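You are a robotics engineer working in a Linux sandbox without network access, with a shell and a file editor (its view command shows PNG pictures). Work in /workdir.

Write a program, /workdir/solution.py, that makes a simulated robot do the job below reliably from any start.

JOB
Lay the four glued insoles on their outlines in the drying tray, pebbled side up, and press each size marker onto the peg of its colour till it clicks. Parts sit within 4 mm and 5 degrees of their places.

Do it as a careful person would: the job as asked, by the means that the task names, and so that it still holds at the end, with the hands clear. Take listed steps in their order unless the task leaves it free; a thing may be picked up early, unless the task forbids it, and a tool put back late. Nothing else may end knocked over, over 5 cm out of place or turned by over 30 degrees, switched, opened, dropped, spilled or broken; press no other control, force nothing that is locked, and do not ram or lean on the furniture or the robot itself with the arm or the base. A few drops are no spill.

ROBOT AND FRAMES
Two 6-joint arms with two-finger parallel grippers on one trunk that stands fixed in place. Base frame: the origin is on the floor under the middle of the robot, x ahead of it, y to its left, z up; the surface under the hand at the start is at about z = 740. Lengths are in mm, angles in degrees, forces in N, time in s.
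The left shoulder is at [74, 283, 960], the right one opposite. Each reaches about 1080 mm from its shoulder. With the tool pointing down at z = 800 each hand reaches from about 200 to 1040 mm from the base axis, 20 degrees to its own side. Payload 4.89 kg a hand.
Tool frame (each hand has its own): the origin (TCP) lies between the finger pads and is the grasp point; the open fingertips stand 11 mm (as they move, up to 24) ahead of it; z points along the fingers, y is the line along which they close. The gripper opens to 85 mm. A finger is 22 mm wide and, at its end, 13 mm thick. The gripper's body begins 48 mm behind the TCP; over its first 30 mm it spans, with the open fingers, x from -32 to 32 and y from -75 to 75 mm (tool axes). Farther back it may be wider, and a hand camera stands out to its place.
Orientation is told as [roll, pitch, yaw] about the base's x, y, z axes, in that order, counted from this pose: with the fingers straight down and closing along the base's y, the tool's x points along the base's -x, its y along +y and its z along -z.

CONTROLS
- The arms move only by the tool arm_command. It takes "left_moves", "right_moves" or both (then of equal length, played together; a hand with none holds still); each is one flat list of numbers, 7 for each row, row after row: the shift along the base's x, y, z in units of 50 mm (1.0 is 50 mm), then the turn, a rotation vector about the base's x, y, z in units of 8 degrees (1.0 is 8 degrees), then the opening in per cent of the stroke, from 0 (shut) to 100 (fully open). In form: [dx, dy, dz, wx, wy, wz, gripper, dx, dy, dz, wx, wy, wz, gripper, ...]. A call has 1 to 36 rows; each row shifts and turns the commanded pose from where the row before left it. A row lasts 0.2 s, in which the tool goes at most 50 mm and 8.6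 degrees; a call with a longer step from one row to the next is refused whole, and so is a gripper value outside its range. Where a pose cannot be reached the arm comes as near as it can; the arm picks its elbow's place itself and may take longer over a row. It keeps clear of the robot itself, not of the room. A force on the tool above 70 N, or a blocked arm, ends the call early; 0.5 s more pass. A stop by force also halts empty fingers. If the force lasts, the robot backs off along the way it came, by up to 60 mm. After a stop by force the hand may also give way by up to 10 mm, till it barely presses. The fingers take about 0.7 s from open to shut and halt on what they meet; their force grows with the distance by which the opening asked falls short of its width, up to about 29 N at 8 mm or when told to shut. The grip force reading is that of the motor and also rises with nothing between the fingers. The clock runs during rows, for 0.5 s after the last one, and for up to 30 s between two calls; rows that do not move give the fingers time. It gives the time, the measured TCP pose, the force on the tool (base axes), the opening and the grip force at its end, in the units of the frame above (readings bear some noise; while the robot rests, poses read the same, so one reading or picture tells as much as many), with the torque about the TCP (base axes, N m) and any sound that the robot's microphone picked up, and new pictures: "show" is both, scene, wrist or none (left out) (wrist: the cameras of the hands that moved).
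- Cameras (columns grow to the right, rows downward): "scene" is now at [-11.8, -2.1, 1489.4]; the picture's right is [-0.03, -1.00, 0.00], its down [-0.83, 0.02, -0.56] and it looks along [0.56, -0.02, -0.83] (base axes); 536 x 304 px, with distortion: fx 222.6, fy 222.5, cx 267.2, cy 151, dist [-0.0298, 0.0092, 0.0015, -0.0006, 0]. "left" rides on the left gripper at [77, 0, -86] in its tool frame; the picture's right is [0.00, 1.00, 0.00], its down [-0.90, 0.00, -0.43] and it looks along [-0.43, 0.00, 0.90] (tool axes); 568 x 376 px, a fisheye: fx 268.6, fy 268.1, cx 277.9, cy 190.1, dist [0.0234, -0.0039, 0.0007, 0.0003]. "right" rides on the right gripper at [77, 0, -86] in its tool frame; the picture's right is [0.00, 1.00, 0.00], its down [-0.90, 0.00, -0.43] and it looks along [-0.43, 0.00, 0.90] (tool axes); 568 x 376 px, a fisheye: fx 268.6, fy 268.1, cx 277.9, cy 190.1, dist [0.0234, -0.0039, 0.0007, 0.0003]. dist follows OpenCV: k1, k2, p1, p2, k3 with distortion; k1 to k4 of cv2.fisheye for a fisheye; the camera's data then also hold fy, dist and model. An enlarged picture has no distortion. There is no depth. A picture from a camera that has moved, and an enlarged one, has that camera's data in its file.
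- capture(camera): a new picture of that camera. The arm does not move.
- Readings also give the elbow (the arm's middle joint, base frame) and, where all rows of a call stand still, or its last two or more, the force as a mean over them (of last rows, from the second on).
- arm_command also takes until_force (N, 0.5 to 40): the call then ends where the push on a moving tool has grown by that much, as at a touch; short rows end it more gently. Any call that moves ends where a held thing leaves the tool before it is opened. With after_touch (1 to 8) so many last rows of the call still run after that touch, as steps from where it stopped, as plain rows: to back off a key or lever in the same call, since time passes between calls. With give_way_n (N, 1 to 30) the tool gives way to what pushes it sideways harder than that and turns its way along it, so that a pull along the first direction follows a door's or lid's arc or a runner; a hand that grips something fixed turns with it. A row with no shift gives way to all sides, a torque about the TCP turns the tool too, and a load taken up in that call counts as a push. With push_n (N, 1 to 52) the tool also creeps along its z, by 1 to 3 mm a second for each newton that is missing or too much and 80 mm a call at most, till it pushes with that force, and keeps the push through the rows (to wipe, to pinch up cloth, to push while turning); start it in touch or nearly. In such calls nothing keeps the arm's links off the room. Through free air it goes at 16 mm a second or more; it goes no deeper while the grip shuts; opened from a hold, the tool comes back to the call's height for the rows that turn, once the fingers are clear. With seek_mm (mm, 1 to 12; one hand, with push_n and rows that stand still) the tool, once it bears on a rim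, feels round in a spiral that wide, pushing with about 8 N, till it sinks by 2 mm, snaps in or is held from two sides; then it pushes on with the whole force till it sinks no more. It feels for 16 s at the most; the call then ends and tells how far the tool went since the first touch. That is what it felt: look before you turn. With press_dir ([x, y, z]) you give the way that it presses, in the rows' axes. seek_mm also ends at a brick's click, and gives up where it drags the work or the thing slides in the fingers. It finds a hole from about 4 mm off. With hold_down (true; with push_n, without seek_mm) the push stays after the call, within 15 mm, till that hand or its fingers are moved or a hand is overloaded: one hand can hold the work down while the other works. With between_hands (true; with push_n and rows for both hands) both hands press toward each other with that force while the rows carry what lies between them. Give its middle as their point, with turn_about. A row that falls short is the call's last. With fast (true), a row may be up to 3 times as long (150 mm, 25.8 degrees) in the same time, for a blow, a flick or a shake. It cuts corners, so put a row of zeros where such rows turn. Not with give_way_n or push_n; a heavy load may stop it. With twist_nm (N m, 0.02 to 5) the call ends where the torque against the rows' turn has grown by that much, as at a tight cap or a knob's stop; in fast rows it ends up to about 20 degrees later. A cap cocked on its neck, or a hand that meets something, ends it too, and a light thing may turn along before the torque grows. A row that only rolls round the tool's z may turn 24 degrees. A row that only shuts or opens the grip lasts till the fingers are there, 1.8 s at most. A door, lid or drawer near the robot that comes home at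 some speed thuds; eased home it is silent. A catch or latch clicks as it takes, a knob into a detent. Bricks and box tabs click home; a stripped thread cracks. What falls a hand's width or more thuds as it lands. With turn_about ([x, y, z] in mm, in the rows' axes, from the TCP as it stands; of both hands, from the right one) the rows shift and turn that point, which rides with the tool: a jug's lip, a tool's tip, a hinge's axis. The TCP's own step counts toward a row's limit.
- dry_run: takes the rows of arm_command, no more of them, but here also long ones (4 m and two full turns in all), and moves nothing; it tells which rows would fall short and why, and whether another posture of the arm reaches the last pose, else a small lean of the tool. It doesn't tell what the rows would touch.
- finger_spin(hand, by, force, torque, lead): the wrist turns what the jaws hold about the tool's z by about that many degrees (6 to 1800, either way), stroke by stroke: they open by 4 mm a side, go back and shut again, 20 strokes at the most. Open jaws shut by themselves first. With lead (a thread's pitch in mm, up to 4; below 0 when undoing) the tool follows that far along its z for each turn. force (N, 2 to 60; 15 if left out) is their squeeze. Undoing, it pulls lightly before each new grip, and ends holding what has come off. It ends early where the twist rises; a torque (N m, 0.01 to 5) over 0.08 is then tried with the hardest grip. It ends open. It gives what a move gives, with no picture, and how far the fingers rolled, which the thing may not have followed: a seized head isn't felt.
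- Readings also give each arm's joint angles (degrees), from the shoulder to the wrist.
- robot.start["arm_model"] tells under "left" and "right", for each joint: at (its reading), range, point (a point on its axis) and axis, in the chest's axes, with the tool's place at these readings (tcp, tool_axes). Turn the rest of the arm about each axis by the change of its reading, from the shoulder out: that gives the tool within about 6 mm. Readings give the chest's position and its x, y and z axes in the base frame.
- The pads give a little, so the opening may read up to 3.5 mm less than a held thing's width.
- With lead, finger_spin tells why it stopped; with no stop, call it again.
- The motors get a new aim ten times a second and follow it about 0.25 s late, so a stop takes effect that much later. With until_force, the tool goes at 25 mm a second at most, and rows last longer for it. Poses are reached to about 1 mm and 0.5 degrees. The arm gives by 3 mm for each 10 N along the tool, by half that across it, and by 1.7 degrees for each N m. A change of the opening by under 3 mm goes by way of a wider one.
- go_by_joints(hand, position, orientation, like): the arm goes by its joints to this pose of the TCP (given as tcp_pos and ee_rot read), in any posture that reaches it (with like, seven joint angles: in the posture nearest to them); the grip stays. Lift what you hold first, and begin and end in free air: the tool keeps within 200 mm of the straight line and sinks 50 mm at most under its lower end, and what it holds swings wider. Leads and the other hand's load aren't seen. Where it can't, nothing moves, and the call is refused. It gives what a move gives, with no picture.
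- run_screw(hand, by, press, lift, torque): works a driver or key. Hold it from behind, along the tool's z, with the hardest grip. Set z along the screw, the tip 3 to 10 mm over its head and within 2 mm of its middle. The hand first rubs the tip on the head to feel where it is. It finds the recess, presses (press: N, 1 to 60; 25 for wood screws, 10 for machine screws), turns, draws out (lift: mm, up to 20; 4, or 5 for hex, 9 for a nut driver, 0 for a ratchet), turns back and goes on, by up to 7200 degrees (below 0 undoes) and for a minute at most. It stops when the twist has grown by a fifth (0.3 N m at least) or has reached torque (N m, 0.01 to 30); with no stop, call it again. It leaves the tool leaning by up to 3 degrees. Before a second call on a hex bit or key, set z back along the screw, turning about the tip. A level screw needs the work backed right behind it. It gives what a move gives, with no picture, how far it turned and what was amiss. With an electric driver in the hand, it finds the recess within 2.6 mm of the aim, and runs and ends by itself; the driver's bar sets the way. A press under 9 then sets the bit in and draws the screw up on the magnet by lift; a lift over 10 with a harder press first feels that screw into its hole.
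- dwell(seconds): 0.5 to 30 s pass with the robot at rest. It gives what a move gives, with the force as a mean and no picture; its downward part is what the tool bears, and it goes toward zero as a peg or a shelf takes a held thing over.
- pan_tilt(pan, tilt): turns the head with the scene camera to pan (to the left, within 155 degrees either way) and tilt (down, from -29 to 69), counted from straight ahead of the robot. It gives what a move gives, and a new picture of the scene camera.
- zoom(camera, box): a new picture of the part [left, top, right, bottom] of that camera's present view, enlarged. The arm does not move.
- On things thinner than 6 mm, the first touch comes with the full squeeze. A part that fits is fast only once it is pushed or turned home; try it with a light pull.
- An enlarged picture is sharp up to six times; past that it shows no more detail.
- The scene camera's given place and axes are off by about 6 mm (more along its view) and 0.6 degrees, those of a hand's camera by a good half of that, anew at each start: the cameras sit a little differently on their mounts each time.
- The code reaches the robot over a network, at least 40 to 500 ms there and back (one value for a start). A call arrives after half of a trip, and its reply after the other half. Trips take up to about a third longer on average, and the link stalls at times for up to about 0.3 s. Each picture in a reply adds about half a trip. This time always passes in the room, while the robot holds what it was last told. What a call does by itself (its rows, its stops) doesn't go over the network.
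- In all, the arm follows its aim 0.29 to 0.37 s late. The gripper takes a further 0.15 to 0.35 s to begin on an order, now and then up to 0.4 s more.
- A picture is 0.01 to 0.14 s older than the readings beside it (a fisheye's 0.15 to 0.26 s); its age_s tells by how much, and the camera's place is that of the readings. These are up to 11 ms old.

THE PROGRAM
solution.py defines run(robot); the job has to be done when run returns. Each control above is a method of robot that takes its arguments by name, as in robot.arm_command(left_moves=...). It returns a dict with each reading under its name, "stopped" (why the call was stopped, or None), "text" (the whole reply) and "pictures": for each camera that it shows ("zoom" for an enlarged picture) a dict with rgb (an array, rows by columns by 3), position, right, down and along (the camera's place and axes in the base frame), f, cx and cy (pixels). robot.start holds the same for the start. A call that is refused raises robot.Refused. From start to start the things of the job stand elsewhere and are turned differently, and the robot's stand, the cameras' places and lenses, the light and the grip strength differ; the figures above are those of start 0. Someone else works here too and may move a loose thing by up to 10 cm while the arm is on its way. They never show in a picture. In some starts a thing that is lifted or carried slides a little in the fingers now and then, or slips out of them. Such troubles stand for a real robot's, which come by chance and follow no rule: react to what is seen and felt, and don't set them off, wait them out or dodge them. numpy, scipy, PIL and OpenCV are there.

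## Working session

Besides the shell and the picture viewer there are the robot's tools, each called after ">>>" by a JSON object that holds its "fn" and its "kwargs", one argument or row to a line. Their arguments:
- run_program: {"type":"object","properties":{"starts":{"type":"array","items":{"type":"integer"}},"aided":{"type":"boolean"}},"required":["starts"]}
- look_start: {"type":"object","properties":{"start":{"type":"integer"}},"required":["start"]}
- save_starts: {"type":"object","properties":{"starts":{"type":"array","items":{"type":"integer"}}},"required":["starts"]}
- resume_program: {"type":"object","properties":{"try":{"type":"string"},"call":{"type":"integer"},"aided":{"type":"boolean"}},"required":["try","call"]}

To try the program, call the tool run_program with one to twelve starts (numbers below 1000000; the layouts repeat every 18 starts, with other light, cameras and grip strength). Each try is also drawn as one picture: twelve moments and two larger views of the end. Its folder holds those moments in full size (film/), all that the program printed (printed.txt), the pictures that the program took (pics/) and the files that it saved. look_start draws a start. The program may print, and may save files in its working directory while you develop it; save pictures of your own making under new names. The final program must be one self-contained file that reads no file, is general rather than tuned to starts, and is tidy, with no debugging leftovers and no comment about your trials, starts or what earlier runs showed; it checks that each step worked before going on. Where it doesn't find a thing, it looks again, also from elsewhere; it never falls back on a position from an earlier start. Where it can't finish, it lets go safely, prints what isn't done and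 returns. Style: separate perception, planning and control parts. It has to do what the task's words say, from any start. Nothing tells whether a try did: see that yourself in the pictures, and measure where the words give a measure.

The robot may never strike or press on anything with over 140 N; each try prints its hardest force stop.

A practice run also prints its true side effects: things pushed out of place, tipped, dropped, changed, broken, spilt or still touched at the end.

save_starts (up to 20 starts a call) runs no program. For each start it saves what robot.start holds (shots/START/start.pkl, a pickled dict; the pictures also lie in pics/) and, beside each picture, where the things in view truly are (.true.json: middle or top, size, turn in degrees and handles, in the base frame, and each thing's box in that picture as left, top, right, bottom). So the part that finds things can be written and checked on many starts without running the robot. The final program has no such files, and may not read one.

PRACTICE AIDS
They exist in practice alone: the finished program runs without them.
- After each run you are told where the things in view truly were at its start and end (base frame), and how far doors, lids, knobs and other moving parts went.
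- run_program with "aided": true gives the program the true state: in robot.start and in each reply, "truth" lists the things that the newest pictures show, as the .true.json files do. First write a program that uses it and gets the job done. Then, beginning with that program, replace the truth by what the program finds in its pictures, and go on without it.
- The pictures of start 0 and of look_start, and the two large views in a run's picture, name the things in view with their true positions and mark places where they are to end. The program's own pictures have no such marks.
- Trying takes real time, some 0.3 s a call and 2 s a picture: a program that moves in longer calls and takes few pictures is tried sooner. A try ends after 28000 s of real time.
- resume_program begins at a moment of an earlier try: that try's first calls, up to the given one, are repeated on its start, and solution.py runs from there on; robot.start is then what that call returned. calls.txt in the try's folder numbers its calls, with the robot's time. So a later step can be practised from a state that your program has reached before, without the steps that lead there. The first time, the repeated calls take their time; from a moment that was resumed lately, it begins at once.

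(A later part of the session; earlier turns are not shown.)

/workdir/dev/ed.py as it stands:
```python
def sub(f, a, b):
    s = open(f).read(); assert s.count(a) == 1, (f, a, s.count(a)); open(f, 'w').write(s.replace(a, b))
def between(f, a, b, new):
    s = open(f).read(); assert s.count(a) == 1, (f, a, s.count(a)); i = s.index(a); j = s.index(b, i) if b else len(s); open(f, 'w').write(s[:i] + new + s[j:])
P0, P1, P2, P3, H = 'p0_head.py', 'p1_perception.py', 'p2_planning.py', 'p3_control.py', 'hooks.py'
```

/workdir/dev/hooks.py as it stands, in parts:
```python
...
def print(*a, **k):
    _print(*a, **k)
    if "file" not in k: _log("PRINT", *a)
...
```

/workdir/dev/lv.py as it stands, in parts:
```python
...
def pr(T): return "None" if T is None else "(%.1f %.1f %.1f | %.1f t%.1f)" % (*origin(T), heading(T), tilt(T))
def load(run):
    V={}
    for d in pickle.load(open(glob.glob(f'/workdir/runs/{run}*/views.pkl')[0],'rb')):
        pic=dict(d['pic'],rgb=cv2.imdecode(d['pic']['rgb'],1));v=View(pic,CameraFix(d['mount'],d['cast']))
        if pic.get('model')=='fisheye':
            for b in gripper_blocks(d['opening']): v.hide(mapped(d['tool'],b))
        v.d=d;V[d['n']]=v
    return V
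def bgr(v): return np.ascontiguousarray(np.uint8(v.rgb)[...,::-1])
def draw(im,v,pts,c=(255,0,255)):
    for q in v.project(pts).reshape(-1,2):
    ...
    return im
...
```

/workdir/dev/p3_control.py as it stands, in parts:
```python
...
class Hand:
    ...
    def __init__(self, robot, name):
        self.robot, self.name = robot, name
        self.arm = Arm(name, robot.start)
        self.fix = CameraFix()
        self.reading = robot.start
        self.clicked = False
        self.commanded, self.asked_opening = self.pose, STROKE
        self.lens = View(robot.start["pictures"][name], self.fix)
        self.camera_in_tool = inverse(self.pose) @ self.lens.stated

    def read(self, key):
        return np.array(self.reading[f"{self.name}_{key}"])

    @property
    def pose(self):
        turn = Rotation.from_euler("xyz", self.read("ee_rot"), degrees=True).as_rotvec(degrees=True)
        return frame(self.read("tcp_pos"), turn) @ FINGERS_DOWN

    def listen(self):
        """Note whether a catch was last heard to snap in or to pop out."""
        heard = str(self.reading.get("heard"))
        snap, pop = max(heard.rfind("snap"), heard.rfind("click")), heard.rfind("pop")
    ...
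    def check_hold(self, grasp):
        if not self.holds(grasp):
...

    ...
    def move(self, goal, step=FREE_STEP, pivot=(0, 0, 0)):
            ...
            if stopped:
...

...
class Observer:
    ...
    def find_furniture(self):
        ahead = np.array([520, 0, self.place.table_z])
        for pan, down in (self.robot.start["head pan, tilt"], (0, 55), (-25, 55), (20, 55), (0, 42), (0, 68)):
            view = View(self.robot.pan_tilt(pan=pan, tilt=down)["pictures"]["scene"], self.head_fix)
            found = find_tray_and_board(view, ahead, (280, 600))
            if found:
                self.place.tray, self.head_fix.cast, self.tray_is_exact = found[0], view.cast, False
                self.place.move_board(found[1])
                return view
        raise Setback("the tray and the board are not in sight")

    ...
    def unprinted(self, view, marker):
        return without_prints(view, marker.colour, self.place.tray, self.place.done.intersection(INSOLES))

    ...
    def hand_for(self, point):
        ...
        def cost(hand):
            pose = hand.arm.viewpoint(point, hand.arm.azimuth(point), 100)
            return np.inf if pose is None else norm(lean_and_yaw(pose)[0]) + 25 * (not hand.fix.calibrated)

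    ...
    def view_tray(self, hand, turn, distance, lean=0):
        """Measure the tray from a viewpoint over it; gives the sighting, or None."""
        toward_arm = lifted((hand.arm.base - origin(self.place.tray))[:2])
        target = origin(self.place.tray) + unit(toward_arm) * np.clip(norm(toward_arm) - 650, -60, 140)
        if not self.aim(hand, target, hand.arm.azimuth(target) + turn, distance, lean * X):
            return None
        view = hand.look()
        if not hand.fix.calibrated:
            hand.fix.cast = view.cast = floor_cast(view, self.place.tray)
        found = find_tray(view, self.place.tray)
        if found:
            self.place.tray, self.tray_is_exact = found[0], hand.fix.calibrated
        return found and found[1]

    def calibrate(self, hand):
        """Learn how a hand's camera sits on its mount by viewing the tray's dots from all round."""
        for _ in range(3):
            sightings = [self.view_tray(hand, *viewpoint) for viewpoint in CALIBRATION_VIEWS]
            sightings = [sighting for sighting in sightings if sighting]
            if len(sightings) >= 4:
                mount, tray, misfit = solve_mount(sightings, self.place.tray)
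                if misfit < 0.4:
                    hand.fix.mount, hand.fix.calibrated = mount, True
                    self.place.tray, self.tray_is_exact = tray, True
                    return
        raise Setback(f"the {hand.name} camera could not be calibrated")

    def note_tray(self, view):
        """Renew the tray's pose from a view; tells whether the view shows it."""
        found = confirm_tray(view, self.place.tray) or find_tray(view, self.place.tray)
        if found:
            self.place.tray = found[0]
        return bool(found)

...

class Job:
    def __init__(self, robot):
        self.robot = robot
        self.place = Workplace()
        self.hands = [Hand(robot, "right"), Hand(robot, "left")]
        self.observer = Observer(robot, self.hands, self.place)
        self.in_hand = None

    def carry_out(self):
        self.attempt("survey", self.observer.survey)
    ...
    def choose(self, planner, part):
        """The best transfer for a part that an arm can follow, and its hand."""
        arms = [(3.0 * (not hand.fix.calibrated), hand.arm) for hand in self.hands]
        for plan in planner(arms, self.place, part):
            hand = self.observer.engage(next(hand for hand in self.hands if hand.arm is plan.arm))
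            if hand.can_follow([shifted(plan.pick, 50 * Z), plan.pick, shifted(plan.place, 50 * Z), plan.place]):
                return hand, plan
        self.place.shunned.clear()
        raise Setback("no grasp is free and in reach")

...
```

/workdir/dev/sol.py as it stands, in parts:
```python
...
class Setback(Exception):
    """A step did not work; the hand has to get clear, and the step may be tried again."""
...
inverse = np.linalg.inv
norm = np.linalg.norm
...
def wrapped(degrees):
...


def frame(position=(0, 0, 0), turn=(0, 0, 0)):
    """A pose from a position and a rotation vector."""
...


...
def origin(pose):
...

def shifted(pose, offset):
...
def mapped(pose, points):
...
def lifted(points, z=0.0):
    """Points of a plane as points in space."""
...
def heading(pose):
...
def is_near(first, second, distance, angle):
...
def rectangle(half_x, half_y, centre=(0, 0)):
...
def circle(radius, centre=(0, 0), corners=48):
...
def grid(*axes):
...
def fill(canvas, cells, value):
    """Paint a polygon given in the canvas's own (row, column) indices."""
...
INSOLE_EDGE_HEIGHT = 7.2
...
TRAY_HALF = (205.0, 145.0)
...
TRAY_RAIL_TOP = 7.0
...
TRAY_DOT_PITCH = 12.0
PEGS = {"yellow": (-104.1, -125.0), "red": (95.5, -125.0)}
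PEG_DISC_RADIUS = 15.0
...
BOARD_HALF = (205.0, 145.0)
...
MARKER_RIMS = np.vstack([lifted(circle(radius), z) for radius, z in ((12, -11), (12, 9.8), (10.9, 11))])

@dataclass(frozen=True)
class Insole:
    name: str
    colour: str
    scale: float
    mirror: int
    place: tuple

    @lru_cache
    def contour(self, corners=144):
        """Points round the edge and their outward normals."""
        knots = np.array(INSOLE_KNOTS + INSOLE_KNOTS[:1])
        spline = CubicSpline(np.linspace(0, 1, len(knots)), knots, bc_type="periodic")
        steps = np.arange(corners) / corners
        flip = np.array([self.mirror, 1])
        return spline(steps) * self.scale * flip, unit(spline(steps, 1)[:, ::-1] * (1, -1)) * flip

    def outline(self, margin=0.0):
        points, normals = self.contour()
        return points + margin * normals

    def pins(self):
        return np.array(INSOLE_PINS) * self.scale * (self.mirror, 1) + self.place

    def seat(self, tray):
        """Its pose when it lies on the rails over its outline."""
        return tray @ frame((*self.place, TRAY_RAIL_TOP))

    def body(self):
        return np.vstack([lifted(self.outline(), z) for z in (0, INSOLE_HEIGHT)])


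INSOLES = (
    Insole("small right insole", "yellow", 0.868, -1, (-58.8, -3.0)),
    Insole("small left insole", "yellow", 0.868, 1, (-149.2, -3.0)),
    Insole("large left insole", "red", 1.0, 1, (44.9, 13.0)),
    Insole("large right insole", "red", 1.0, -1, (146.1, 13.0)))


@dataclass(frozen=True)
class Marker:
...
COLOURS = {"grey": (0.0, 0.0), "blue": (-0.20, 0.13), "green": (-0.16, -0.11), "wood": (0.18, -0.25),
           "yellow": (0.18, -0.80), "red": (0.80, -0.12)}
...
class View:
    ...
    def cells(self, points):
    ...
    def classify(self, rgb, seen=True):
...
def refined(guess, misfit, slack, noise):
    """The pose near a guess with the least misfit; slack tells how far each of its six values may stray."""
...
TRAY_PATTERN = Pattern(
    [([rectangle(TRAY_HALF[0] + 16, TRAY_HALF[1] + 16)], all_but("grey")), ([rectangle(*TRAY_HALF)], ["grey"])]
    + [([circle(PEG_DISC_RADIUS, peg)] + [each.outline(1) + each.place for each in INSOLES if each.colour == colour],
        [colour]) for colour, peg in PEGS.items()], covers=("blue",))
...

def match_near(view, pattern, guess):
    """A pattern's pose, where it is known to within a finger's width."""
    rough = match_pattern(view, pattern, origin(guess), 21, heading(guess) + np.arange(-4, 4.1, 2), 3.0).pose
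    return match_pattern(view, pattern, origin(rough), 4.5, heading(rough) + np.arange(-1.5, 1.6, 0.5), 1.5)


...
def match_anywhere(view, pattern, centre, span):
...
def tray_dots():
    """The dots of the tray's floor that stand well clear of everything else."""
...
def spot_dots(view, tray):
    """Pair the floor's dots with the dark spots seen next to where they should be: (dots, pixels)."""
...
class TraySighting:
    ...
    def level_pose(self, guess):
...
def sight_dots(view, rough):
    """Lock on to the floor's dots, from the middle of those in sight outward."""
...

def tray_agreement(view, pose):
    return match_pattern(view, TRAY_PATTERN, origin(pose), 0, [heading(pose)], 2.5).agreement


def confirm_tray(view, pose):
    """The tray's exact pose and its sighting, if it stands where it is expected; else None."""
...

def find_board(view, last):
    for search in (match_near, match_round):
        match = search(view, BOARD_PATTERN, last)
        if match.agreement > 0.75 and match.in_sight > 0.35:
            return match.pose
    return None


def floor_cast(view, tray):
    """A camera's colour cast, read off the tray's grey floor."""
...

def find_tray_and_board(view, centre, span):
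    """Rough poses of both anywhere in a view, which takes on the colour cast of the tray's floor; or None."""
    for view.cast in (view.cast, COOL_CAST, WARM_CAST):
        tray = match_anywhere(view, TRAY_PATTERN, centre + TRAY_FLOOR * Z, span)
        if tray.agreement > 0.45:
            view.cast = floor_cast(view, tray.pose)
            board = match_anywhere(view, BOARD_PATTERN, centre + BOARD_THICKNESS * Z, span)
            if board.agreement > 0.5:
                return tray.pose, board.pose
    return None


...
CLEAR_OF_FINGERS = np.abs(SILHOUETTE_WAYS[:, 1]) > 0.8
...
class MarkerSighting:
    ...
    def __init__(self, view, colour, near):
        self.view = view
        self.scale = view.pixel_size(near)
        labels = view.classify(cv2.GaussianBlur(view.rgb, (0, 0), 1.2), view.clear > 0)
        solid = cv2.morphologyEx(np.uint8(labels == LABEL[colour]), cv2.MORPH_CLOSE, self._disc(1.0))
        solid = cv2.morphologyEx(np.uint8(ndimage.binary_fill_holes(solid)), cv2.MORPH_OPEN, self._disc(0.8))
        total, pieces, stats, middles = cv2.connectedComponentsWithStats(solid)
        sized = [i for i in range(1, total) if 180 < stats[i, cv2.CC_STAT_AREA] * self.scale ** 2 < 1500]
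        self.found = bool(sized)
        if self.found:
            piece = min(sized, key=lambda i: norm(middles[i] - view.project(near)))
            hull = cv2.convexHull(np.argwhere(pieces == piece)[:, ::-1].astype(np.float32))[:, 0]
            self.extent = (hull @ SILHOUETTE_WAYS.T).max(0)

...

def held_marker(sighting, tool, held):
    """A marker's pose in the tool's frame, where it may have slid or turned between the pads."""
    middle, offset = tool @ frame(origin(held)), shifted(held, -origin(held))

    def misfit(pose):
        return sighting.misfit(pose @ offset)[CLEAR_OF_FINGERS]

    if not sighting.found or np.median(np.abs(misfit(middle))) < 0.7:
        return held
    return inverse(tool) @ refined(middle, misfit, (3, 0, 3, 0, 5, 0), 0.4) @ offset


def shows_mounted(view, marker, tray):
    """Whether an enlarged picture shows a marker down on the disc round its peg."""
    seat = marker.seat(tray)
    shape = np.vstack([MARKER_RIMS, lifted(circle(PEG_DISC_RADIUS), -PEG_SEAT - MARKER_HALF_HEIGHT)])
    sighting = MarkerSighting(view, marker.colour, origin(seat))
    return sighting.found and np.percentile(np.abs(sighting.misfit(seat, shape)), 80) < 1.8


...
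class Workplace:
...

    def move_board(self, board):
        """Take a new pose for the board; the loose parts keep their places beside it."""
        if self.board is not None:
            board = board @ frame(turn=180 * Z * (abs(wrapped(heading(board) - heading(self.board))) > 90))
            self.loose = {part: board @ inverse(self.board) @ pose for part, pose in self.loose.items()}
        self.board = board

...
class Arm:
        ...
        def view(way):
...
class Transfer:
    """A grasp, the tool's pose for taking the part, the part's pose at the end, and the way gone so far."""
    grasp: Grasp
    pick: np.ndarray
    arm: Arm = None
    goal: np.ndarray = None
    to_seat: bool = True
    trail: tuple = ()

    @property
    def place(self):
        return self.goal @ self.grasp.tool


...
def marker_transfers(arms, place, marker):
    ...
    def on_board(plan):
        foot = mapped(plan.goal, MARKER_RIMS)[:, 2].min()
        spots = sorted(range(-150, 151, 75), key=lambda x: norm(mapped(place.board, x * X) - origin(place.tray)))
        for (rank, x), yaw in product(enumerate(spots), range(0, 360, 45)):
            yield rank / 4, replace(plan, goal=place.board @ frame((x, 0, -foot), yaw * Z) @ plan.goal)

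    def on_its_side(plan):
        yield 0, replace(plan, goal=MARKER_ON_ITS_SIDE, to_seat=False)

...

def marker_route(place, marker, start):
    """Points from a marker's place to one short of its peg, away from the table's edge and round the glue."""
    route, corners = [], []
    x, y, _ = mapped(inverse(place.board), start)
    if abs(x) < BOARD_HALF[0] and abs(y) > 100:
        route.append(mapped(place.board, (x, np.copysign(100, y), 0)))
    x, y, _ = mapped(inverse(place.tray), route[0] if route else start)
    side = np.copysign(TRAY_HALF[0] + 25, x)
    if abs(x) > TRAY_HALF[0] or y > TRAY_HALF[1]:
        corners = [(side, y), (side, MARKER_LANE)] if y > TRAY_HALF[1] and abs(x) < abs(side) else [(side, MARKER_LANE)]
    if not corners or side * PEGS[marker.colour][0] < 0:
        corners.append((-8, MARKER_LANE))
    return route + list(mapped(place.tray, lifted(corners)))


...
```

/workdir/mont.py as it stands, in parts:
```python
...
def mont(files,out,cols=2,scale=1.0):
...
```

View /workdir/pics/a.png

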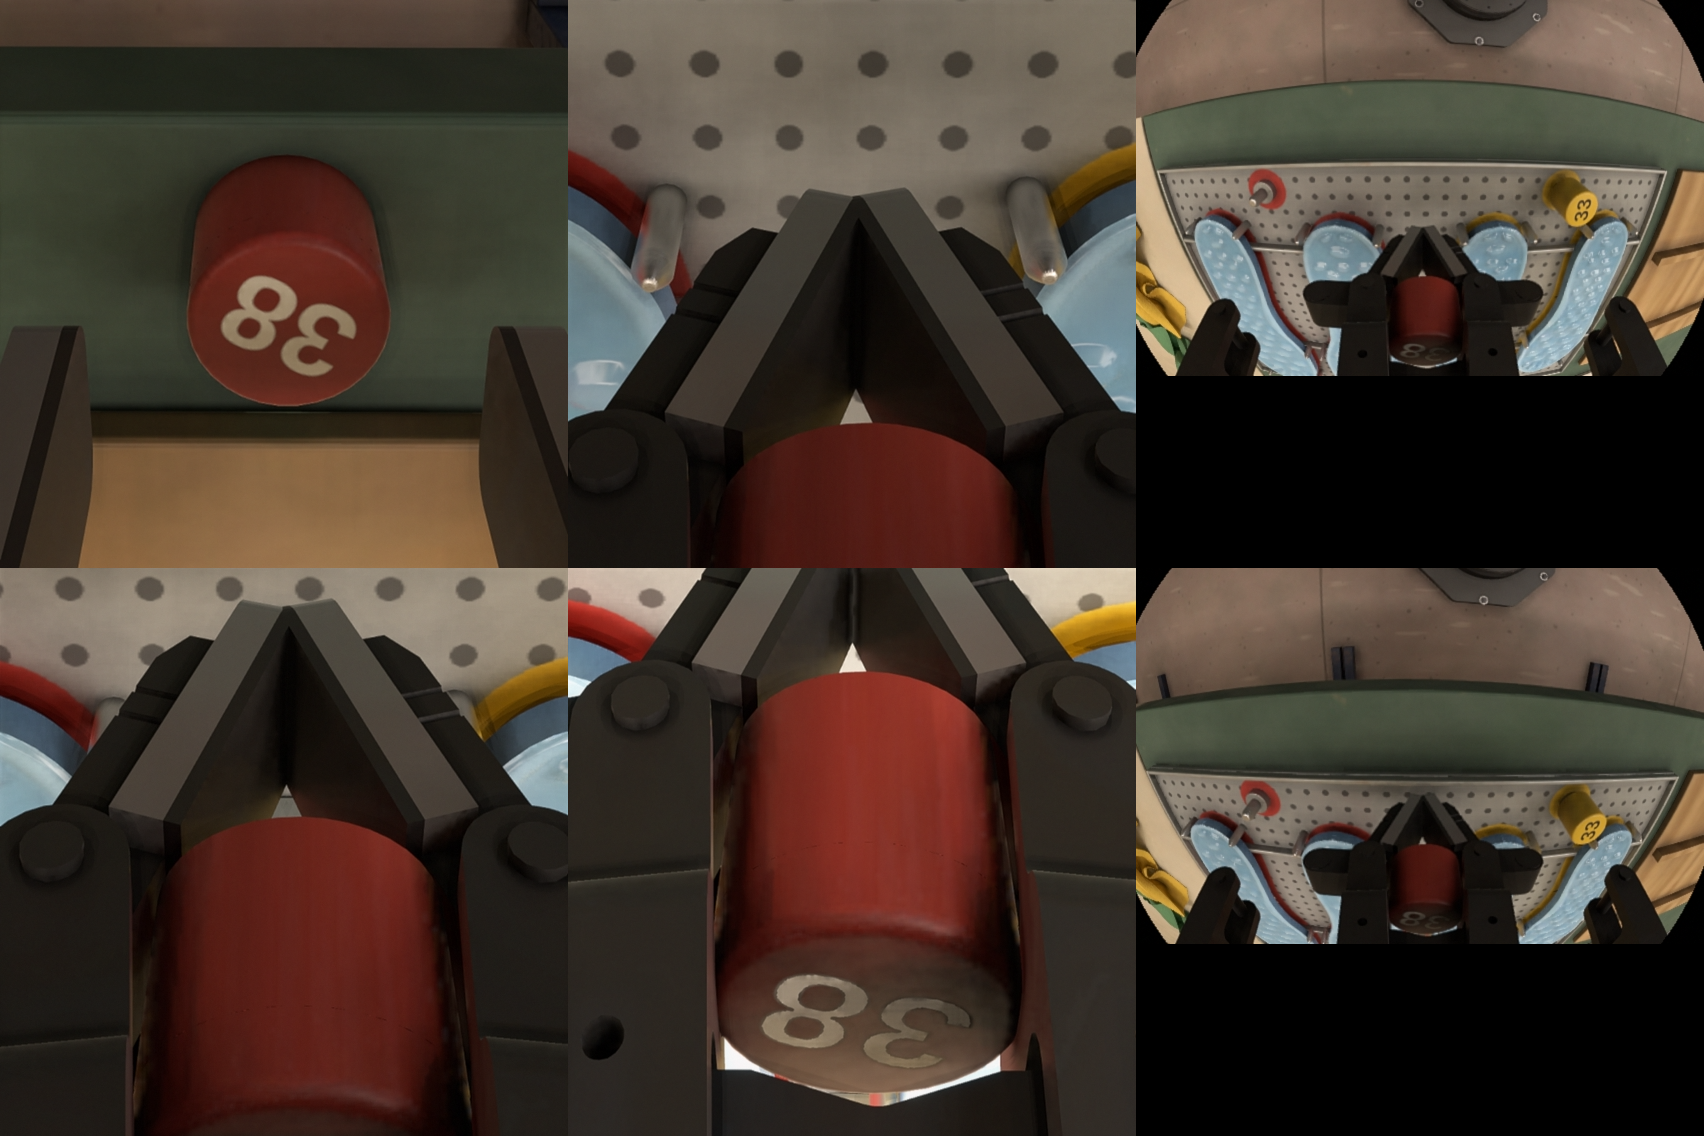

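```bash
cd /workdir/dev; cat > t1.py <<'E'
from lv import *
PAL=np.uint8([(160,160,160),(255,150,0),(0,140,0),(40,110,170),(0,255,255),(0,0,255),(0,0,0)])
ims=[]
for run,ns,tray in (('014_start4',(241,244,247,250),frame((412.2,-257,746),-89.7*Z)),('014_start11',(310,319,321,323),frame((515.3,-204.6,746),-89.9*Z))):
    V=load(run)
    for n in ns:
        v=V[n];r=match_near(v,TRAY_PATTERN,tray);s=sight_dots(v,tray)
        print(n,v.cast,floor_cast(v,tray),'agree',round(tray_agreement(v,tray),2),pr(r.pose),round(r.agreement,2),round(r.in_sight,2),'dots',len(spot_dots(v,tray)[0]),s and len(s.dots))
        ims+=[draw(bgr(v),v,mapped(tray,lifted(tray_dots()))),PAL[v.classify(v.rgb,v.clear>0)]]
mont(ims,'/workdir/pics/a.png',4,0.85)
E
python3 t1.py
```

```text
241 [ 0.03 -0.08] [ 0.03 -0.05] agree 0.59 (422.7 -261.5 746.0 | -90.7 t0.0) 0.66 0.35 dots 55 120
244 [ 0.03 -0.05] [ 0.03 -0.05] agree 0.52 (404.7 -260.0 746.0 | -91.2 t0.0) 0.57 0.37 dots 36 145
247 [ 0.03 -0.05] [ 0.03 -0.04] agree 0.43 (401.7 -254.0 746.0 | -91.2 t0.0) 0.52 0.42 dots 46 104
250 [ 0.03 -0.04] [ 0.03 -0.05] agree 0.52 (407.7 -258.5 746.0 | -91.2 t0.0) 0.57 0.37 dots 77 135
310 [ 0.06 -0.1 ] [ 0.09 -0.12] agree 0.5 (513.8 -206.1 746.0 | -89.9 t0.0) 0.51 0.26 dots 63 63
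319 [ 0.06 -0.1 ] [ 0.09 -0.13] agree 0.52 (513.8 -195.6 746.0 | -89.9 t0.0) 0.51 0.26 dots 61 62
321 [ 0.06 -0.1 ] [ 0.09 -0.13] agree 0.51 (513.8 -201.6 746.0 | -89.9 t0.0) 0.5 0.32 dots 77 75
323 [ 0.06 -0.1 ] [ 0.1  -0.13] agree 0.51 (515.3 -203.1 746.0 | -89.9 t0.0) 0.52 0.38 dots 104 102
```

View /workdir/pics/a.png

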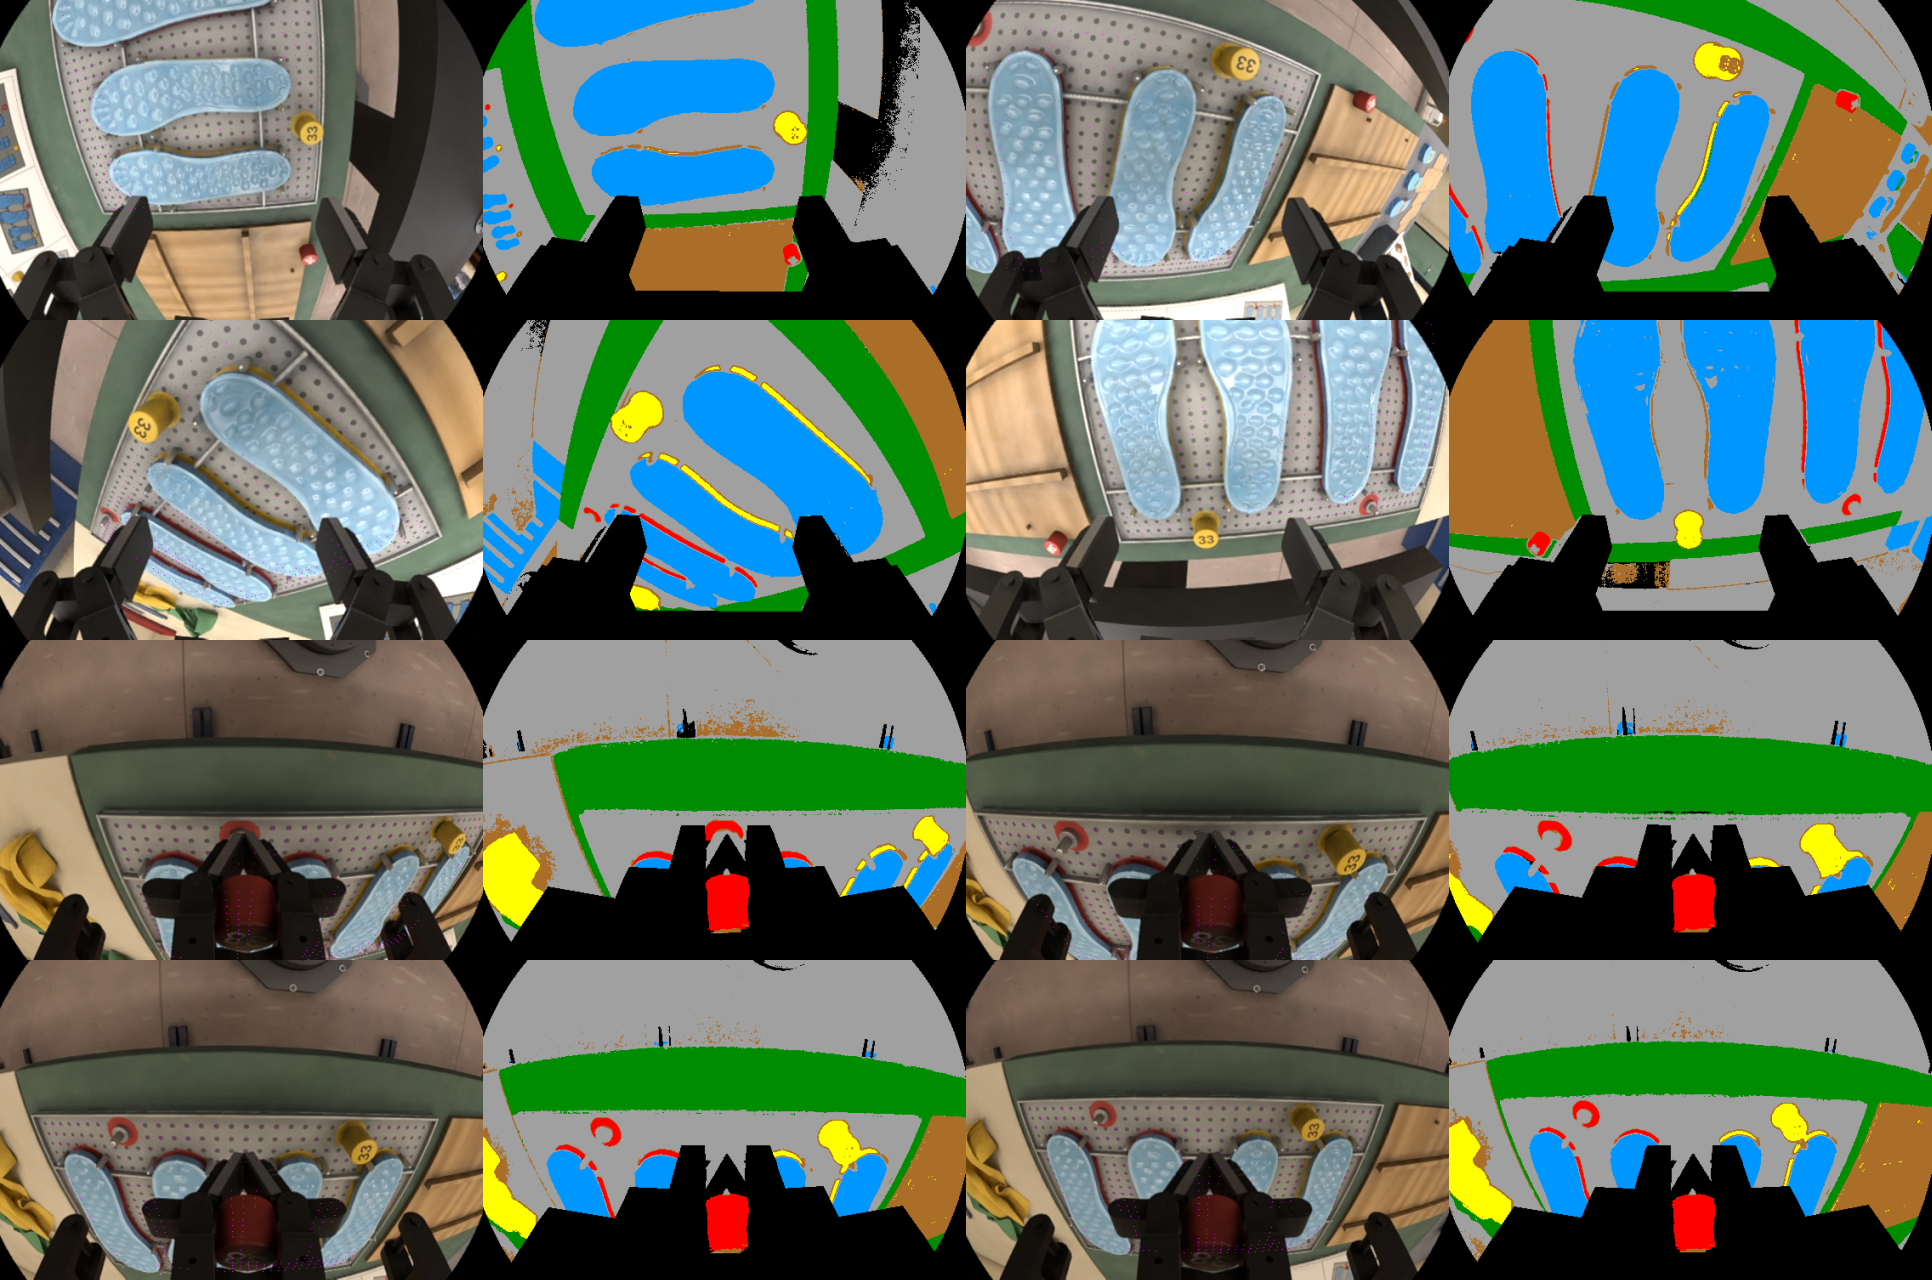

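```bash
cd /workdir/runs; for r in 014_start*; do echo == $r; awk '/in fingers/{p=1} p&&/feel|HEARD|SEEK|mounted|in fingers|grip/{print} /mounted/{c++} /PLAN/{p=0}' $r/log.txt | cut -c1-210 | head -24; done
```

```text
== 014_start1
[179|375]  in fingers 179 [ 0.  -0.1 -0.   0.   0.2  0.3  0.5  0.5  0.4  0.3  0.2 -0.  -0.1 -0.2] (453.0 -75.2 795.1 | 0.0 t0.0) expected (453.0 -75.2 795.1 | 0.0 t0.0) true[453.0, -75.0, 795.0] y-171.0 t0 z[78
[184|385] HEARD snap
[184|385]   feel (448.9 -201.0 774.1 | y0.3 l0.0,-0.0) stopped at [ 0.  -0.6  5.2] F [-0.8 -0.2 -1.5] T [ -7. -12.   1.]
[185|386]   grip 32.0 31.8 0.1
[190|393]  mounted 190 True [0.3 0.4 0.6] (449.1 -200.9 763.0 | -89.8 t0.0) true[449.0, -202.0, 763.0] y-171.0 t0 z[752.0, 774.0]
[244|518]  in fingers 244 [ 0.3  0.2  0.2  0.4  0.4  0.5  0.6  0.4  0.3  0.2  0.2  0.  -0.1 -0.1] (454.9 -297.3 793.1 | 0.0 t0.0) expected (454.9 -297.3 793.1 | 0.0 t0.0) true[455.0, -297.0, 793.0] y-143.0 t0 z
[249|527] HEARD snap
[249|527]   feel (449.1 -400.3 775.1 | y0.3 l0.0,-0.1) stopped at [-0.2 -0.8  5.4] F [ 2.1  3.  -1.8] T [-2. -6.  7.]
[250|529]   grip 32.0 32.5 0.0
[255|535]  mounted 255 True [0.2 0.4 0.5] (449.9 -400.5 763.0 | -89.9 t0.0) true[449.0, -401.0, 763.0] y-143.0 t0 z[752.0, 774.0]
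[283|573]  mounted 283 True [0.2 0.4 0.5] (449.0 -200.8 763.0 | -89.9 t0.0) true[449.0, -202.0, 763.0] y-171.0 t0 z[752.0, 774.0]
[287|579]  mounted 287 True [0.3 0.5 0.6] (449.7 -400.2 763.0 | -89.9 t0.0) true[449.0, -401.0, 763.0] y-143.0 t0 z[752.0, 774.0]
== 014_start11
[251|461]  in fingers 251 [ 0.2  0.1  0.1  0.3  0.3  0.5  0.6  0.3  0.2  0.1 -0.  -0.3 -0.3 -0.3] (395.1 25.4 793.8 | 0.0 t0.0) expected (395.1 25.4 793.8 | 0.0 t0.0) true[395.0, 25.0, 793.0] y-176.0 t0 z[782.0
[256|469]   feel (389.9 -100.8 775.0 | y-0.1 l-0.1,0.0) stopped at [-0.7 -0.5  5.7] F [-0.6 -0.2 -1.1] T [-1.  0.  0.]
[257|470]   feel (389.2 -101.3 774.7 | y-0.1 l-0.1,0.0) stopped at [0.7 0.1 6. ] F [1.3 0.4 0.3] T [ 1. -5. -1.]
[258|472]   grip 32.0 32.3 0.1
[263|478]  mounted 263 True [0.4 0.5 0.6] (389.9 -101.1 763.0 | -89.9 t0.0) true[390.0, -101.0, 763.0] y-176.0 t0 z[752.0, 774.0]
[264|480]   grip 0 0.1 31.1
[267|486] HEARD snap
[267|486]   feel (389.9 -101.1 787.9 | y27.0 l0.0,-0.0) stopped at [-0.9  0.2 10. ] F [0.5 0.4 0.7] T [ 4. -4. -1.]
[269|490]   grip 42.5 42.5 0.1
[273|492]  mounted 273 True [0.3 0.4 0.5] (390.0 -101.1 763.0 | -89.9 t0.0) true[390.0, -101.0, 763.0] y-176.0 t0 z[752.0, 774.0]
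[298|543]  in fingers 298 [-20.1 -19.9 -18.4 -15.5 -17.2 -17.7 -16.9  26.7  30.2  32.1  31.8  30.7  28.5  24.3] (409.0 -196.9 803.4 | 0.0 t0.5) expected (396.0 -197.0 793.3 | 0.0 t0.0) true[395.0, -197.0, 839.0
[303|551]   feel (378.7 -300.4 764.5 | y0.3 l0.1,-0.4) stopped at [-0.1 -0.6 21.7] F [0.4 0.2 0.5] T [-2. -2.  2.]
[304|559] SEEK ['chest axes: [[1.0, 0.0, 0.0], [0.0, 1.0, 0.0], [0.0, 0.0, 1.0]]', 'head pan, tilt: [3.3, 56.2]', 'stopped in row 3 (right hand): it sank and bears again, or is held from two sides; the commande
[307|564]  in fingers 307 [-20.5 -21.  -20.2 -17.9 -18.4 -18.  -16.4  13.7  15.4  16.3  16.1  14.8  12.8  10.2] (406.1 -198.3 804.9 | 0.0 t3.2) expected (396.2 -198.3 793.6 | 0.0 t0.3) true[382.0, -198.0, 830.0
[314|578]   feel (369.4 -300.3 752.0 | y0.3 l0.1,-3.4) stopped at [ 0.8 -0.3 22.2] F [-0.5 -0.1 -0.2] T [1. 2. 2.]
[315|595] SEEK ['chest position: [-0.2, 0.2, 960.1]', 'chest axes: [[1.0, 0.0, 0.0002], [0.0, 1.0, -0.0002], [-0.0002, 0.0002, 1.0]]', 'head pan, tilt: [3.3, 56.2]']
[318|600]  in fingers 318 [-4.7 -3.6 -1.8  0.8 -0.3 -1.2 -1.5  0.3  0.5  0.6  0.3 -0.4 -1.3 -2.4] (393.3 -197.7 796.3 | 0.5 t2.7) expected (396.3 -197.6 793.3 | 0.5 t0.3) true[371.0, -198.0, 817.0] y-107.0 t2 z
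[334|647]   feel (342.9 224.0 765.5 | y0.0 l0.0,-0.0) free at [ 1.7 -1.1  1.2] F [-0.9 -0.5  0.8] T [ 2. -2.  4.]
[335|648]   grip 32.0 32.5 0.0
[398|789]  in fingers 398 [ 0.4  0.2  0.3  0.4  0.4  0.6  0.7  0.5  0.3  0.2  0.2 -0.  -0.2 -0.3] (395.2 -198.0 794.3 | 0.0 t0.0) expected (395.2 -198.0 794.3 | 0.0 t0.0) true[395.0, -198.0, 794.0] y-109.0 t1 z
[403|797]   feel (391.1 -300.3 774.5 | y0.0 l-0.2,-0.1) stopped at [-0.3 -0.1  5.5] F [-0.5 -0.1  0.3] T [-2. -1.  2.]
[404|798]   feel (390.8 -300.4 774.0 | y-0.1 l-0.2,-0.1) stopped at [0.5 0.1 5.8] F [ 0.  -1.3  0.4] T [-3.  3.  0.]
[405|800]   grip 32.0 32.0 0.1
[410|804]  mounted 410 True [0.3 0.5 0.6] (390.4 -300.5 763.0 | -89.9 t0.0) true[390.0, -300.0, 763.0] y-108.0 t0 z[752.0, 774.0]
== 014_start15
[162|376]  in fingers 162 [0.2 0.1 0.  0.  0.1 0.2 0.3 0.3 0.3 0.3 0.3 0.2 0.2 0.1] (693.5 -355.4 794.5 | 0.0 t0.0) expected (693.5 -355.4 794.5 | 0.0 t0.0) true[693.0, -355.0, 794.0] y-146.0 t0 z[783.0, 805.0]
[167|386] HEARD snap
[167|386]   feel (700.7 -451.0 775.6 | y0.2 l0.2,-0.1) stopped at [-0.1 -0.2  5.5] F [ 0.3 -0.2 -1.7] T [ 0. -2. -2.]
[168|387]   grip 32.0 32.4 0.0
[173|393]  mounted 173 True [0.4 0.7 0.7] (699.8 -451.3 763.0 | 90.1 t0.0) true[700.0, -451.0, 763.0] y-146.0 t0 z[752.0, 774.0]
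[197|452]  in fingers 197 [0.4 0.3 0.3 0.3 0.3 0.4 0.6 0.3 0.2 0.2 0.2 0.1 0.  0. ] (693.2 -116.5 795.0 | 0.0 t0.0) expected (693.2 -116.5 795.0 | 0.0 t0.0) true[693.0, -117.0, 794.0] y27.0 t0 z[783.0, 805.0]
[202|462] HEARD snap
[202|462]   feel (699.1 -251.6 774.4 | y0.0 l-0.2,-0.1) stopped at [0.3 0.2 5.5] F [-5.5  1.6  0.4] T [-8.  0. -2.]
[203|464]   grip 32.0 31.9 0.1
[208|470]  mounted 208 True [0.3 0.5 0.6] (699.1 -251.8 763.0 | 90.1 t0.0) true[699.0, -252.0, 763.0] y27.0 t0 z[752.0, 774.0]
[236|506]  mounted 236 True [0.4 0.6 0.6] (700.1 -451.3 763.0 | 90.1 t0.0) true[700.0, -451.0, 763.0] y-146.0 t0 z[752.0, 774.0]
[240|511]  mounted 240 True [0.4 0.5 0.6] (699.5 -252.1 763.0 | 90.1 t0.0) true[699.0, -252.0, 763.0] y27.0 t0 z[752.0, 774.0]
== 014_start16
[153|308]  in fingers 153 [ 0.7  0.7  0.8  1.   1.   1.1  1.2 -0.1 -0.3 -0.4 -0.5 -0.6 -0.7 -0.7] (307.0 -128.3 792.4 | 2.7 t1.5) expected (307.1 -128.3 793.6 | 2.7 t0.1) true[307.0, -128.0, 793.0] y-154.0 t0 z
[158|318]   feel (305.5 -254.3 776.4 | y2.7 l-0.1,1.7) stopped at [0.7 0.1 5.5] F [ 0.4 -0.8  0.2] T [ 1. -1.  0.]
[159|320] HEARD snap
[159|320]   feel (306.2 -254.2 775.9 | y2.8 l0.0,1.9) stopped at [-0.5 -0.1  4.7] F [-0.4 -0.3 -1.2] T [-5. -9. -6.]
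[160|321]   grip 32.0 32.3 0.0
[165|327]  mounted 165 True [0.3 0.5 0.6] (305.7 -254.4 763.0 | -87.3 t0.0) true[306.0, -254.0, 763.0] y-153.0 t0 z[752.0, 774.0]
[218|444]  in fingers 218 [ 0.  -0.1 -0.1  0.1  0.1  0.2  0.3  0.7  0.6  0.5  0.6  0.4  0.4  0.3] (315.0 -348.7 793.6 | 2.4 t0.1) expected (315.0 -348.7 793.6 | 2.4 t0.1) true[315.0, -348.0, 794.0] y91.0 t0 z[7
[223|454]   feel (318.0 -453.4 773.4 | y2.6 l-0.4,7.9) stopped at [0.  0.2 5.5] F [ 0.2 -0.3  1.1] T [2. 3. 0.]
[224|455] HEARD snap
[224|455]   feel (318.0 -453.2 772.9 | y2.8 l-0.4,8.0) stopped at [-0.3  0.1  5.2] F [-0.3 -0.6 -0.3] T [-1.  5.  1.]
[225|457]   grip 32.0 31.9 0.0
[230|464]  mounted 230 True [0.3 0.6 0.8] (315.0 -453.5 763.0 | -87.3 t0.0) true[315.0, -453.0, 763.0] y91.0 t0 z[752.0, 774.0]
[258|500]  mounted 258 True [0.3 0.5 0.6] (305.7 -254.2 763.0 | -87.3 t0.0) true[306.0, -254.0, 763.0] y-153.0 t0 z[752.0, 774.0]
[262|506]  mounted 262 True [0.3 0.5 0.6] (315.3 -453.4 763.0 | -87.4 t0.0) true[315.0, -453.0, 763.0] y91.0 t0 z[752.0, 774.0]
== 014_start3
[230|423]  in fingers 230 [ 0.9  0.7  0.7  0.7  0.8  0.8  0.8 -0.3 -0.4 -0.5 -0.6 -0.6 -0.6 -0.5] (349.7 -118.1 793.8 | -0.0 t0.0) expected (349.7 -118.1 793.8 | -0.0 t0.0) true[349.0, -118.0, 794.0] y140.0 t0 
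[235|431] HEARD snap
[235|431]   feel (342.7 -243.9 776.5 | y0.1 l-0.0,0.2) stopped at [ 0.6 -0.2  4.7] F [ 0.9 -1.2 -1.6] T [-8. -6.  4.]
[236|432]   grip 32.0 32.4 0.0
[241|438]  mounted 241 True [0.2 0.5 0.5] (343.7 -244.4 763.0 | -89.9 t0.0) true[344.0, -244.0, 763.0] y143.0 t0 z[752.0, 774.0]
[266|492]  in fingers 266 [ 0.3 -0.  -0.2 -0.2 -0.3 -0.3 -0.2  0.5  0.5  0.6  0.6  0.6  0.5  0.6] (349.9 -340.5 793.6 | 0.0 t0.0) expected (349.9 -340.5 793.6 | 0.0 t0.0) true[350.0, -341.0, 794.0] y-117.0 t0 z
[271|500] HEARD snap
[271|500]   feel (343.7 -443.7 775.2 | y0.0 l0.0,-0.0) stopped at [-0.4  0.2  4.6] F [-3.4  1.3  3.9] T [-2. -4. -3.]
[272|502]   grip 32.0 31.5 0.1
[277|508]  mounted 277 True [0.2 0.4 0.6] (343.8 -443.7 763.0 | -90.0 t0.0) true[343.0, -443.0, 763.0] y-112.0 t0 z[752.0, 774.0]
[305|540]  mounted 305 True [0.2 0.5 0.5] (343.9 -244.4 763.0 | -90.0 t0.0) true[344.0, -244.0, 763.0] y143.0 t0 z[752.0, 774.0]
[309|545]  mounted 309 True [0.4 0.6 0.7] (343.3 -443.8 763.0 | -90.0 t0.0) true[343.0, -443.0, 763.0] y-112.0 t0 z[752.0, 774.0]
== 014_start4
[201|418]  in fingers 201 [0.5 0.3 0.3 0.3 0.2 0.1 0.2 0.1 0.1 0.1 0.2 0.1 0.1 0.3] (289.4 -27.6 796.2 | 0.0 t0.0) expected (289.4 -27.6 796.2 | 0.0 t0.0) true[290.0, -28.0, 796.0] y-90.0 t0 z[785.0, 807.0]
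[206|429]   feel (286.5 -153.4 775.1 | y0.1 l-0.1,-0.0) stopped at [-0.4  0.3  6. ] F [-0.9 -0.3  2.5] T [-2.  3.  1.]
[207|431]   feel (286.1 -153.1 775.1 | y0.4 l-0.1,0.1) stopped at [ 0.2 -0.1  5.3] F [-0.3  0.2  1. ] T [ 0.  0. -2.]
[208|432]   grip 32.0 32.0 0.0
[213|439]  mounted 213 True [0.4 0.4 0.7] (286.8 -153.4 763.0 | -89.7 t0.0) true[287.0, -153.0, 763.0] y-90.0 t0 z[752.0, 774.0]
[214|442]   grip 0 0.0 22.1
[217|448] HEARD snap
[217|448]   feel (286.8 -153.4 787.9 | y27.1 l0.0,-0.0) stopped at [ 0.2 -0.5 10.1] F [1.3 0.1 0.7] T [-1.  1.  0.]
[219|453]   grip 42.5 42.7 0.0
[223|455]  mounted 223 True [0.3 0.4 0.5] (286.7 -153.6 763.0 | -89.7 t0.0) true[287.0, -153.0, 763.0] y-90.0 t0 z[752.0, 774.0]
```

```bash
cd /workdir/dev; cat > e_now.py <<'E'
from ed import *
between(P1,'''@dataclass
class Pattern:''','''def match_near(''','''@dataclass
class Region:
    """Polygons at a height over a pattern's plane, and the colours expected in them."""
    polygons: list
    colours: list
    height: float = 0.0

    def votes(self, labels):
        """For or against, cell by cell. Blue counts for nothing where it is not expected: an insole may lie there."""
        return np.float32([1 if name in self.colours else -(name != "blue") for name in COLOURS] + [0])[labels]


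def region_masks(pattern, yaw, cell, half):
    """The cells of a pattern's regions; later ones lie on top."""
    canvas = np.full((2 * half + 1,) * 2, -1, np.int16)
    for index, region in enumerate(pattern):
        for polygon in region.polygons:
            fill(canvas, mapped(frame(turn=yaw * Z), lifted(polygon))[:, :2] / cell + half, index)
    return [np.float32(canvas == index) for index in range(len(pattern))]


def framed_sheet(half_size, colour, border):
    others = [name for name in COLOURS if name not in (colour, "blue")]
    return [Region([rectangle(*np.add(half_size, border))], others), Region([rectangle(*half_size)], [colour])]


def tray_pattern(laid):
    pattern = framed_sheet(TRAY_HALF, "grey", 16)
    for colour, peg in PEGS.items():
        outlines = [insole.outline(1) + insole.place for insole in INSOLES if insole.colour == colour]
        pattern.append(Region([circle(PEG_DISC_RADIUS, peg)] + outlines, [colour]))
    if laid:
        tops = [insole.outline(1) + insole.place for insole in laid]
        pattern.append(Region(tops, ["blue"], TRAY_RAIL_TOP + INSOLE_EDGE_HEIGHT / 2))
    return pattern


BOARD_PATTERN = framed_sheet(BOARD_HALF, "wood", 20)


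@dataclass
class Match:
    pose: np.ndarray
    agreement: float
    in_sight: float


def level_grid(centre, span, border, cell):
    """The cells within span (x, y) to either side of a centre, and their points with a border of more cells."""
    steps = np.ceil(np.broadcast_to(span, 2) / cell).astype(int)
    return steps, lifted(grid(*[np.arange(-n - border, n + border + 1) * cell for n in steps])) + centre


def best_peaks(scores, yaws, apart):
    """The peaks (yaw, row, column) of a stack of scores, the highest first, each at a place of its own."""
    while True:
        turn, row, column = np.unravel_index(np.argmax(scores), scores.shape)
        yield yaws[turn], row, column
        alike = np.abs(wrapped(yaws - yaws[turn])) < 15
        scores[alike, max(row - apart, 0):row + apart + 1, max(column - apart, 0):column + apart + 1] = -np.inf


def match_pattern(view, pattern, centre, span, yaws, cell):
    """The best level pose for a pattern within span of a centre."""
    half = int(norm(pattern[0].polygons[0], axis=1).max() / cell) + 1
    steps, points = level_grid(centre, span, half, cell)
    labels = {height: view.labels(points + height * Z) for height in {region.height for region in pattern}}
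    votes = [region.votes(labels[region.height]) for region in pattern]
    scores = np.array([sum(cv2.matchTemplate(vote, mask, cv2.TM_CCORR)
                           for vote, mask in zip(votes, region_masks(pattern, yaw, cell, half))) for yaw in yaws])
    turn, row, column = np.unravel_index(np.argmax(scores), scores.shape)
    window = np.s_[row:row + 2 * half + 1, column:column + 2 * half + 1]
    seen = np.concatenate([vote[window][mask > 0] != 0
                           for vote, mask in zip(votes, region_masks(pattern, yaws[turn], cell, half))])
    pose = frame(centre + lifted(((row, column) - steps) * cell), yaws[turn] * Z)
    return Match(pose, scores.max() / max(seen.sum(), 1), seen.mean())


''')
between(P1,"def tray_agreement(","def find_board(",'''def agreement(view, pattern, pose):
    return match_pattern(view, pattern, origin(pose), 0, [heading(pose)], 2.5).agreement


def lock_on_tray(view, pattern, rough):
    """The tray's exact pose and its sighting, or None. The dots fix it but for whole steps, which the colours tell."""
    starts = (rough @ frame(lifted(step) * TRAY_DOT_PITCH) for step in product((0, 0.5), repeat=2))
    locks = ((sight_dots(view, start), start) for start in starts)
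    sighting, start = next((lock for lock in locks if lock[0]), (None, None))
    if not sighting:
        return None
    locked = sighting.level_pose(start)
    steps = lifted(list(product((-1, 0, 1), repeat=2))) * TRAY_DOT_PITCH
    scores = np.array([agreement(view, pattern, locked @ frame(step)) for step in steps])
    second, best = np.argsort(scores)[-2:]
    if scores[best] < max(scores[second] + 0.03, 0.45):
        return None
    return locked @ frame(steps[best]), replace(sighting, dots=sighting.dots - steps[best])


def find_tray(view, laid, last):
    """Look for the tray where it was, then near there, then all round; gives its pose and sighting, or None."""
    pattern = tray_pattern(laid)
    for search in (None, match_near, match_round):
        rough = search(view, pattern, last).pose if search else last
        found = lock_on_tray(view, pattern, rough) if agreement(view, pattern, rough) > 0.42 else None
        if found and is_near(found[0], rough, 16 if search else 5, 3):
            return found
    return None


''')
sub(P1,"def find_tray_and_board(view, centre, span):","def find_tray_and_board(view, laid, centre, span):")
sub(P1,"match_anywhere(view, TRAY_PATTERN, centre","match_anywhere(view, tray_pattern(laid), centre")
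sub(P1,"** 2 < 1500]","** 2 < 4000]")
between(P1,"def held_marker(","def shows_mounted(",'''def held_marker(sighting, tool, held):
    """A marker's pose in the tool's frame, where it may have slid between the pads; None if it has slid far."""
    middle, offset = tool @ frame(origin(held)), shifted(held, -origin(held))

    def misfit(pose):
        return sighting.misfit(pose @ offset)[CLEAR_OF_FINGERS]

    if not sighting.found or np.median(np.abs(misfit(middle))) < 1.0:
        return held
    if misfit(middle).min() < -5:
        return None
    return inverse(tool) @ refined(middle, misfit, (3, 0, 3, 0, 5, 0), 0.4) @ offset


''')
sub(P2,'''    def move_board(''','''    def laid(self):
        return [insole for insole in INSOLES if insole in self.done]

    def board_spots(self, marker):
        """Free points between the board's rails, from where a marker cannot roll off the table; nearest first."""
        others = [origin(pose) for part, pose in self.loose.items() if part != marker]
        spots = [spot for spot in mapped(self.board, np.outer(range(-150, 151, 75), X))
                 if all(norm(spot - other) > 45 for other in others)]
        return sorted(spots, key=lambda spot: norm(spot - origin(self.tray)))

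    def move_board(''')
between(P2,'''        spots = sorted(range(-150''','''    def on_its_side''','''        for (rank, spot), yaw in product(enumerate(place.board_spots(marker)), range(0, 360, 45)):
            yield rank / 4, replace(plan, goal=frame(spot - foot * Z, (heading(place.board) + yaw) * Z) @ plan.goal)

''')
between(P2,'''    """A grasp, the tool's pose for taking''','''    @property''','''    """A grasp, the tool's pose for taking the part, and the part's pose at the end."""
    grasp: Grasp
    pick: np.ndarray
    arm: Arm = None
    goal: np.ndarray = None
    to_seat: bool = True

''')
sub(P2,'''def marker_route(''','''def marker_refuge(place, marker, tool, held):
    """The tool's pose at which a held marker, turned as it is now, rests on the board."""
    carried = tool @ held
    foot = np.array([*origin(carried)[:2], mapped(carried, MARKER_RIMS)[:, 2].min()])
    return shifted(tool, place.board_spots(marker)[0] - foot)


def marker_route(''')

sub(P3,'''        self.clicked = False
''','''        self.clicked = False
        self.reluctance = 3.0
''')
sub(P3,"find_tray_and_board(view, ahead,","find_tray_and_board(view, self.place.laid(), ahead,")
sub(P3,"self.place.done.intersection(INSOLES))","self.place.laid())")
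sub(P3,"25 * (not hand.fix.calibrated)","8 * hand.reluctance")
sub(P3,"(3.0 * (not hand.fix.calibrated), hand.arm)","(hand.reluctance, hand.arm)")
sub(P3,'''        found = find_tray(view, self.place.tray)
        if found:
            self.place.tray, self''','''        found = find_tray(view, self.place.laid(), self.place.tray)
        if found:
            self.place.tray, self''')
sub(P3,"hand.fix.mount, hand.fix.calibrated = mount, True","hand.fix.mount, hand.fix.calibrated, hand.reluctance = mount, True, 0.0")
sub(P3,'''        raise Setback(f"the {hand.name} camera''','''        hand.reluctance += 20
        raise Setback(f"the {hand.name} camera''')
sub(P3,"confirm_tray(view, self.place.tray) or find_tray(view, self.place.tray)","find_tray(view, self.place.laid(), self.place.tray)")
sub(P3,'''class Job:
''','''@dataclass
class Load:
    """A part in a hand: the tool's poses on its way so far, the first being where it can safely be set down."""
    hand: Hand
    grasp: Grasp
    trail: list

    def carry(self, goal, step, pivot=(0, 0, 0)):
        self.hand.move(goal, step, pivot)
        self.trail.append(goal)
        self.hand.check_hold(self.grasp)


class Job:
''')
E
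sed -n '/^class Job/,$p' p3_control.py | wc -l; python3 e_now.py
```

```text
291
```

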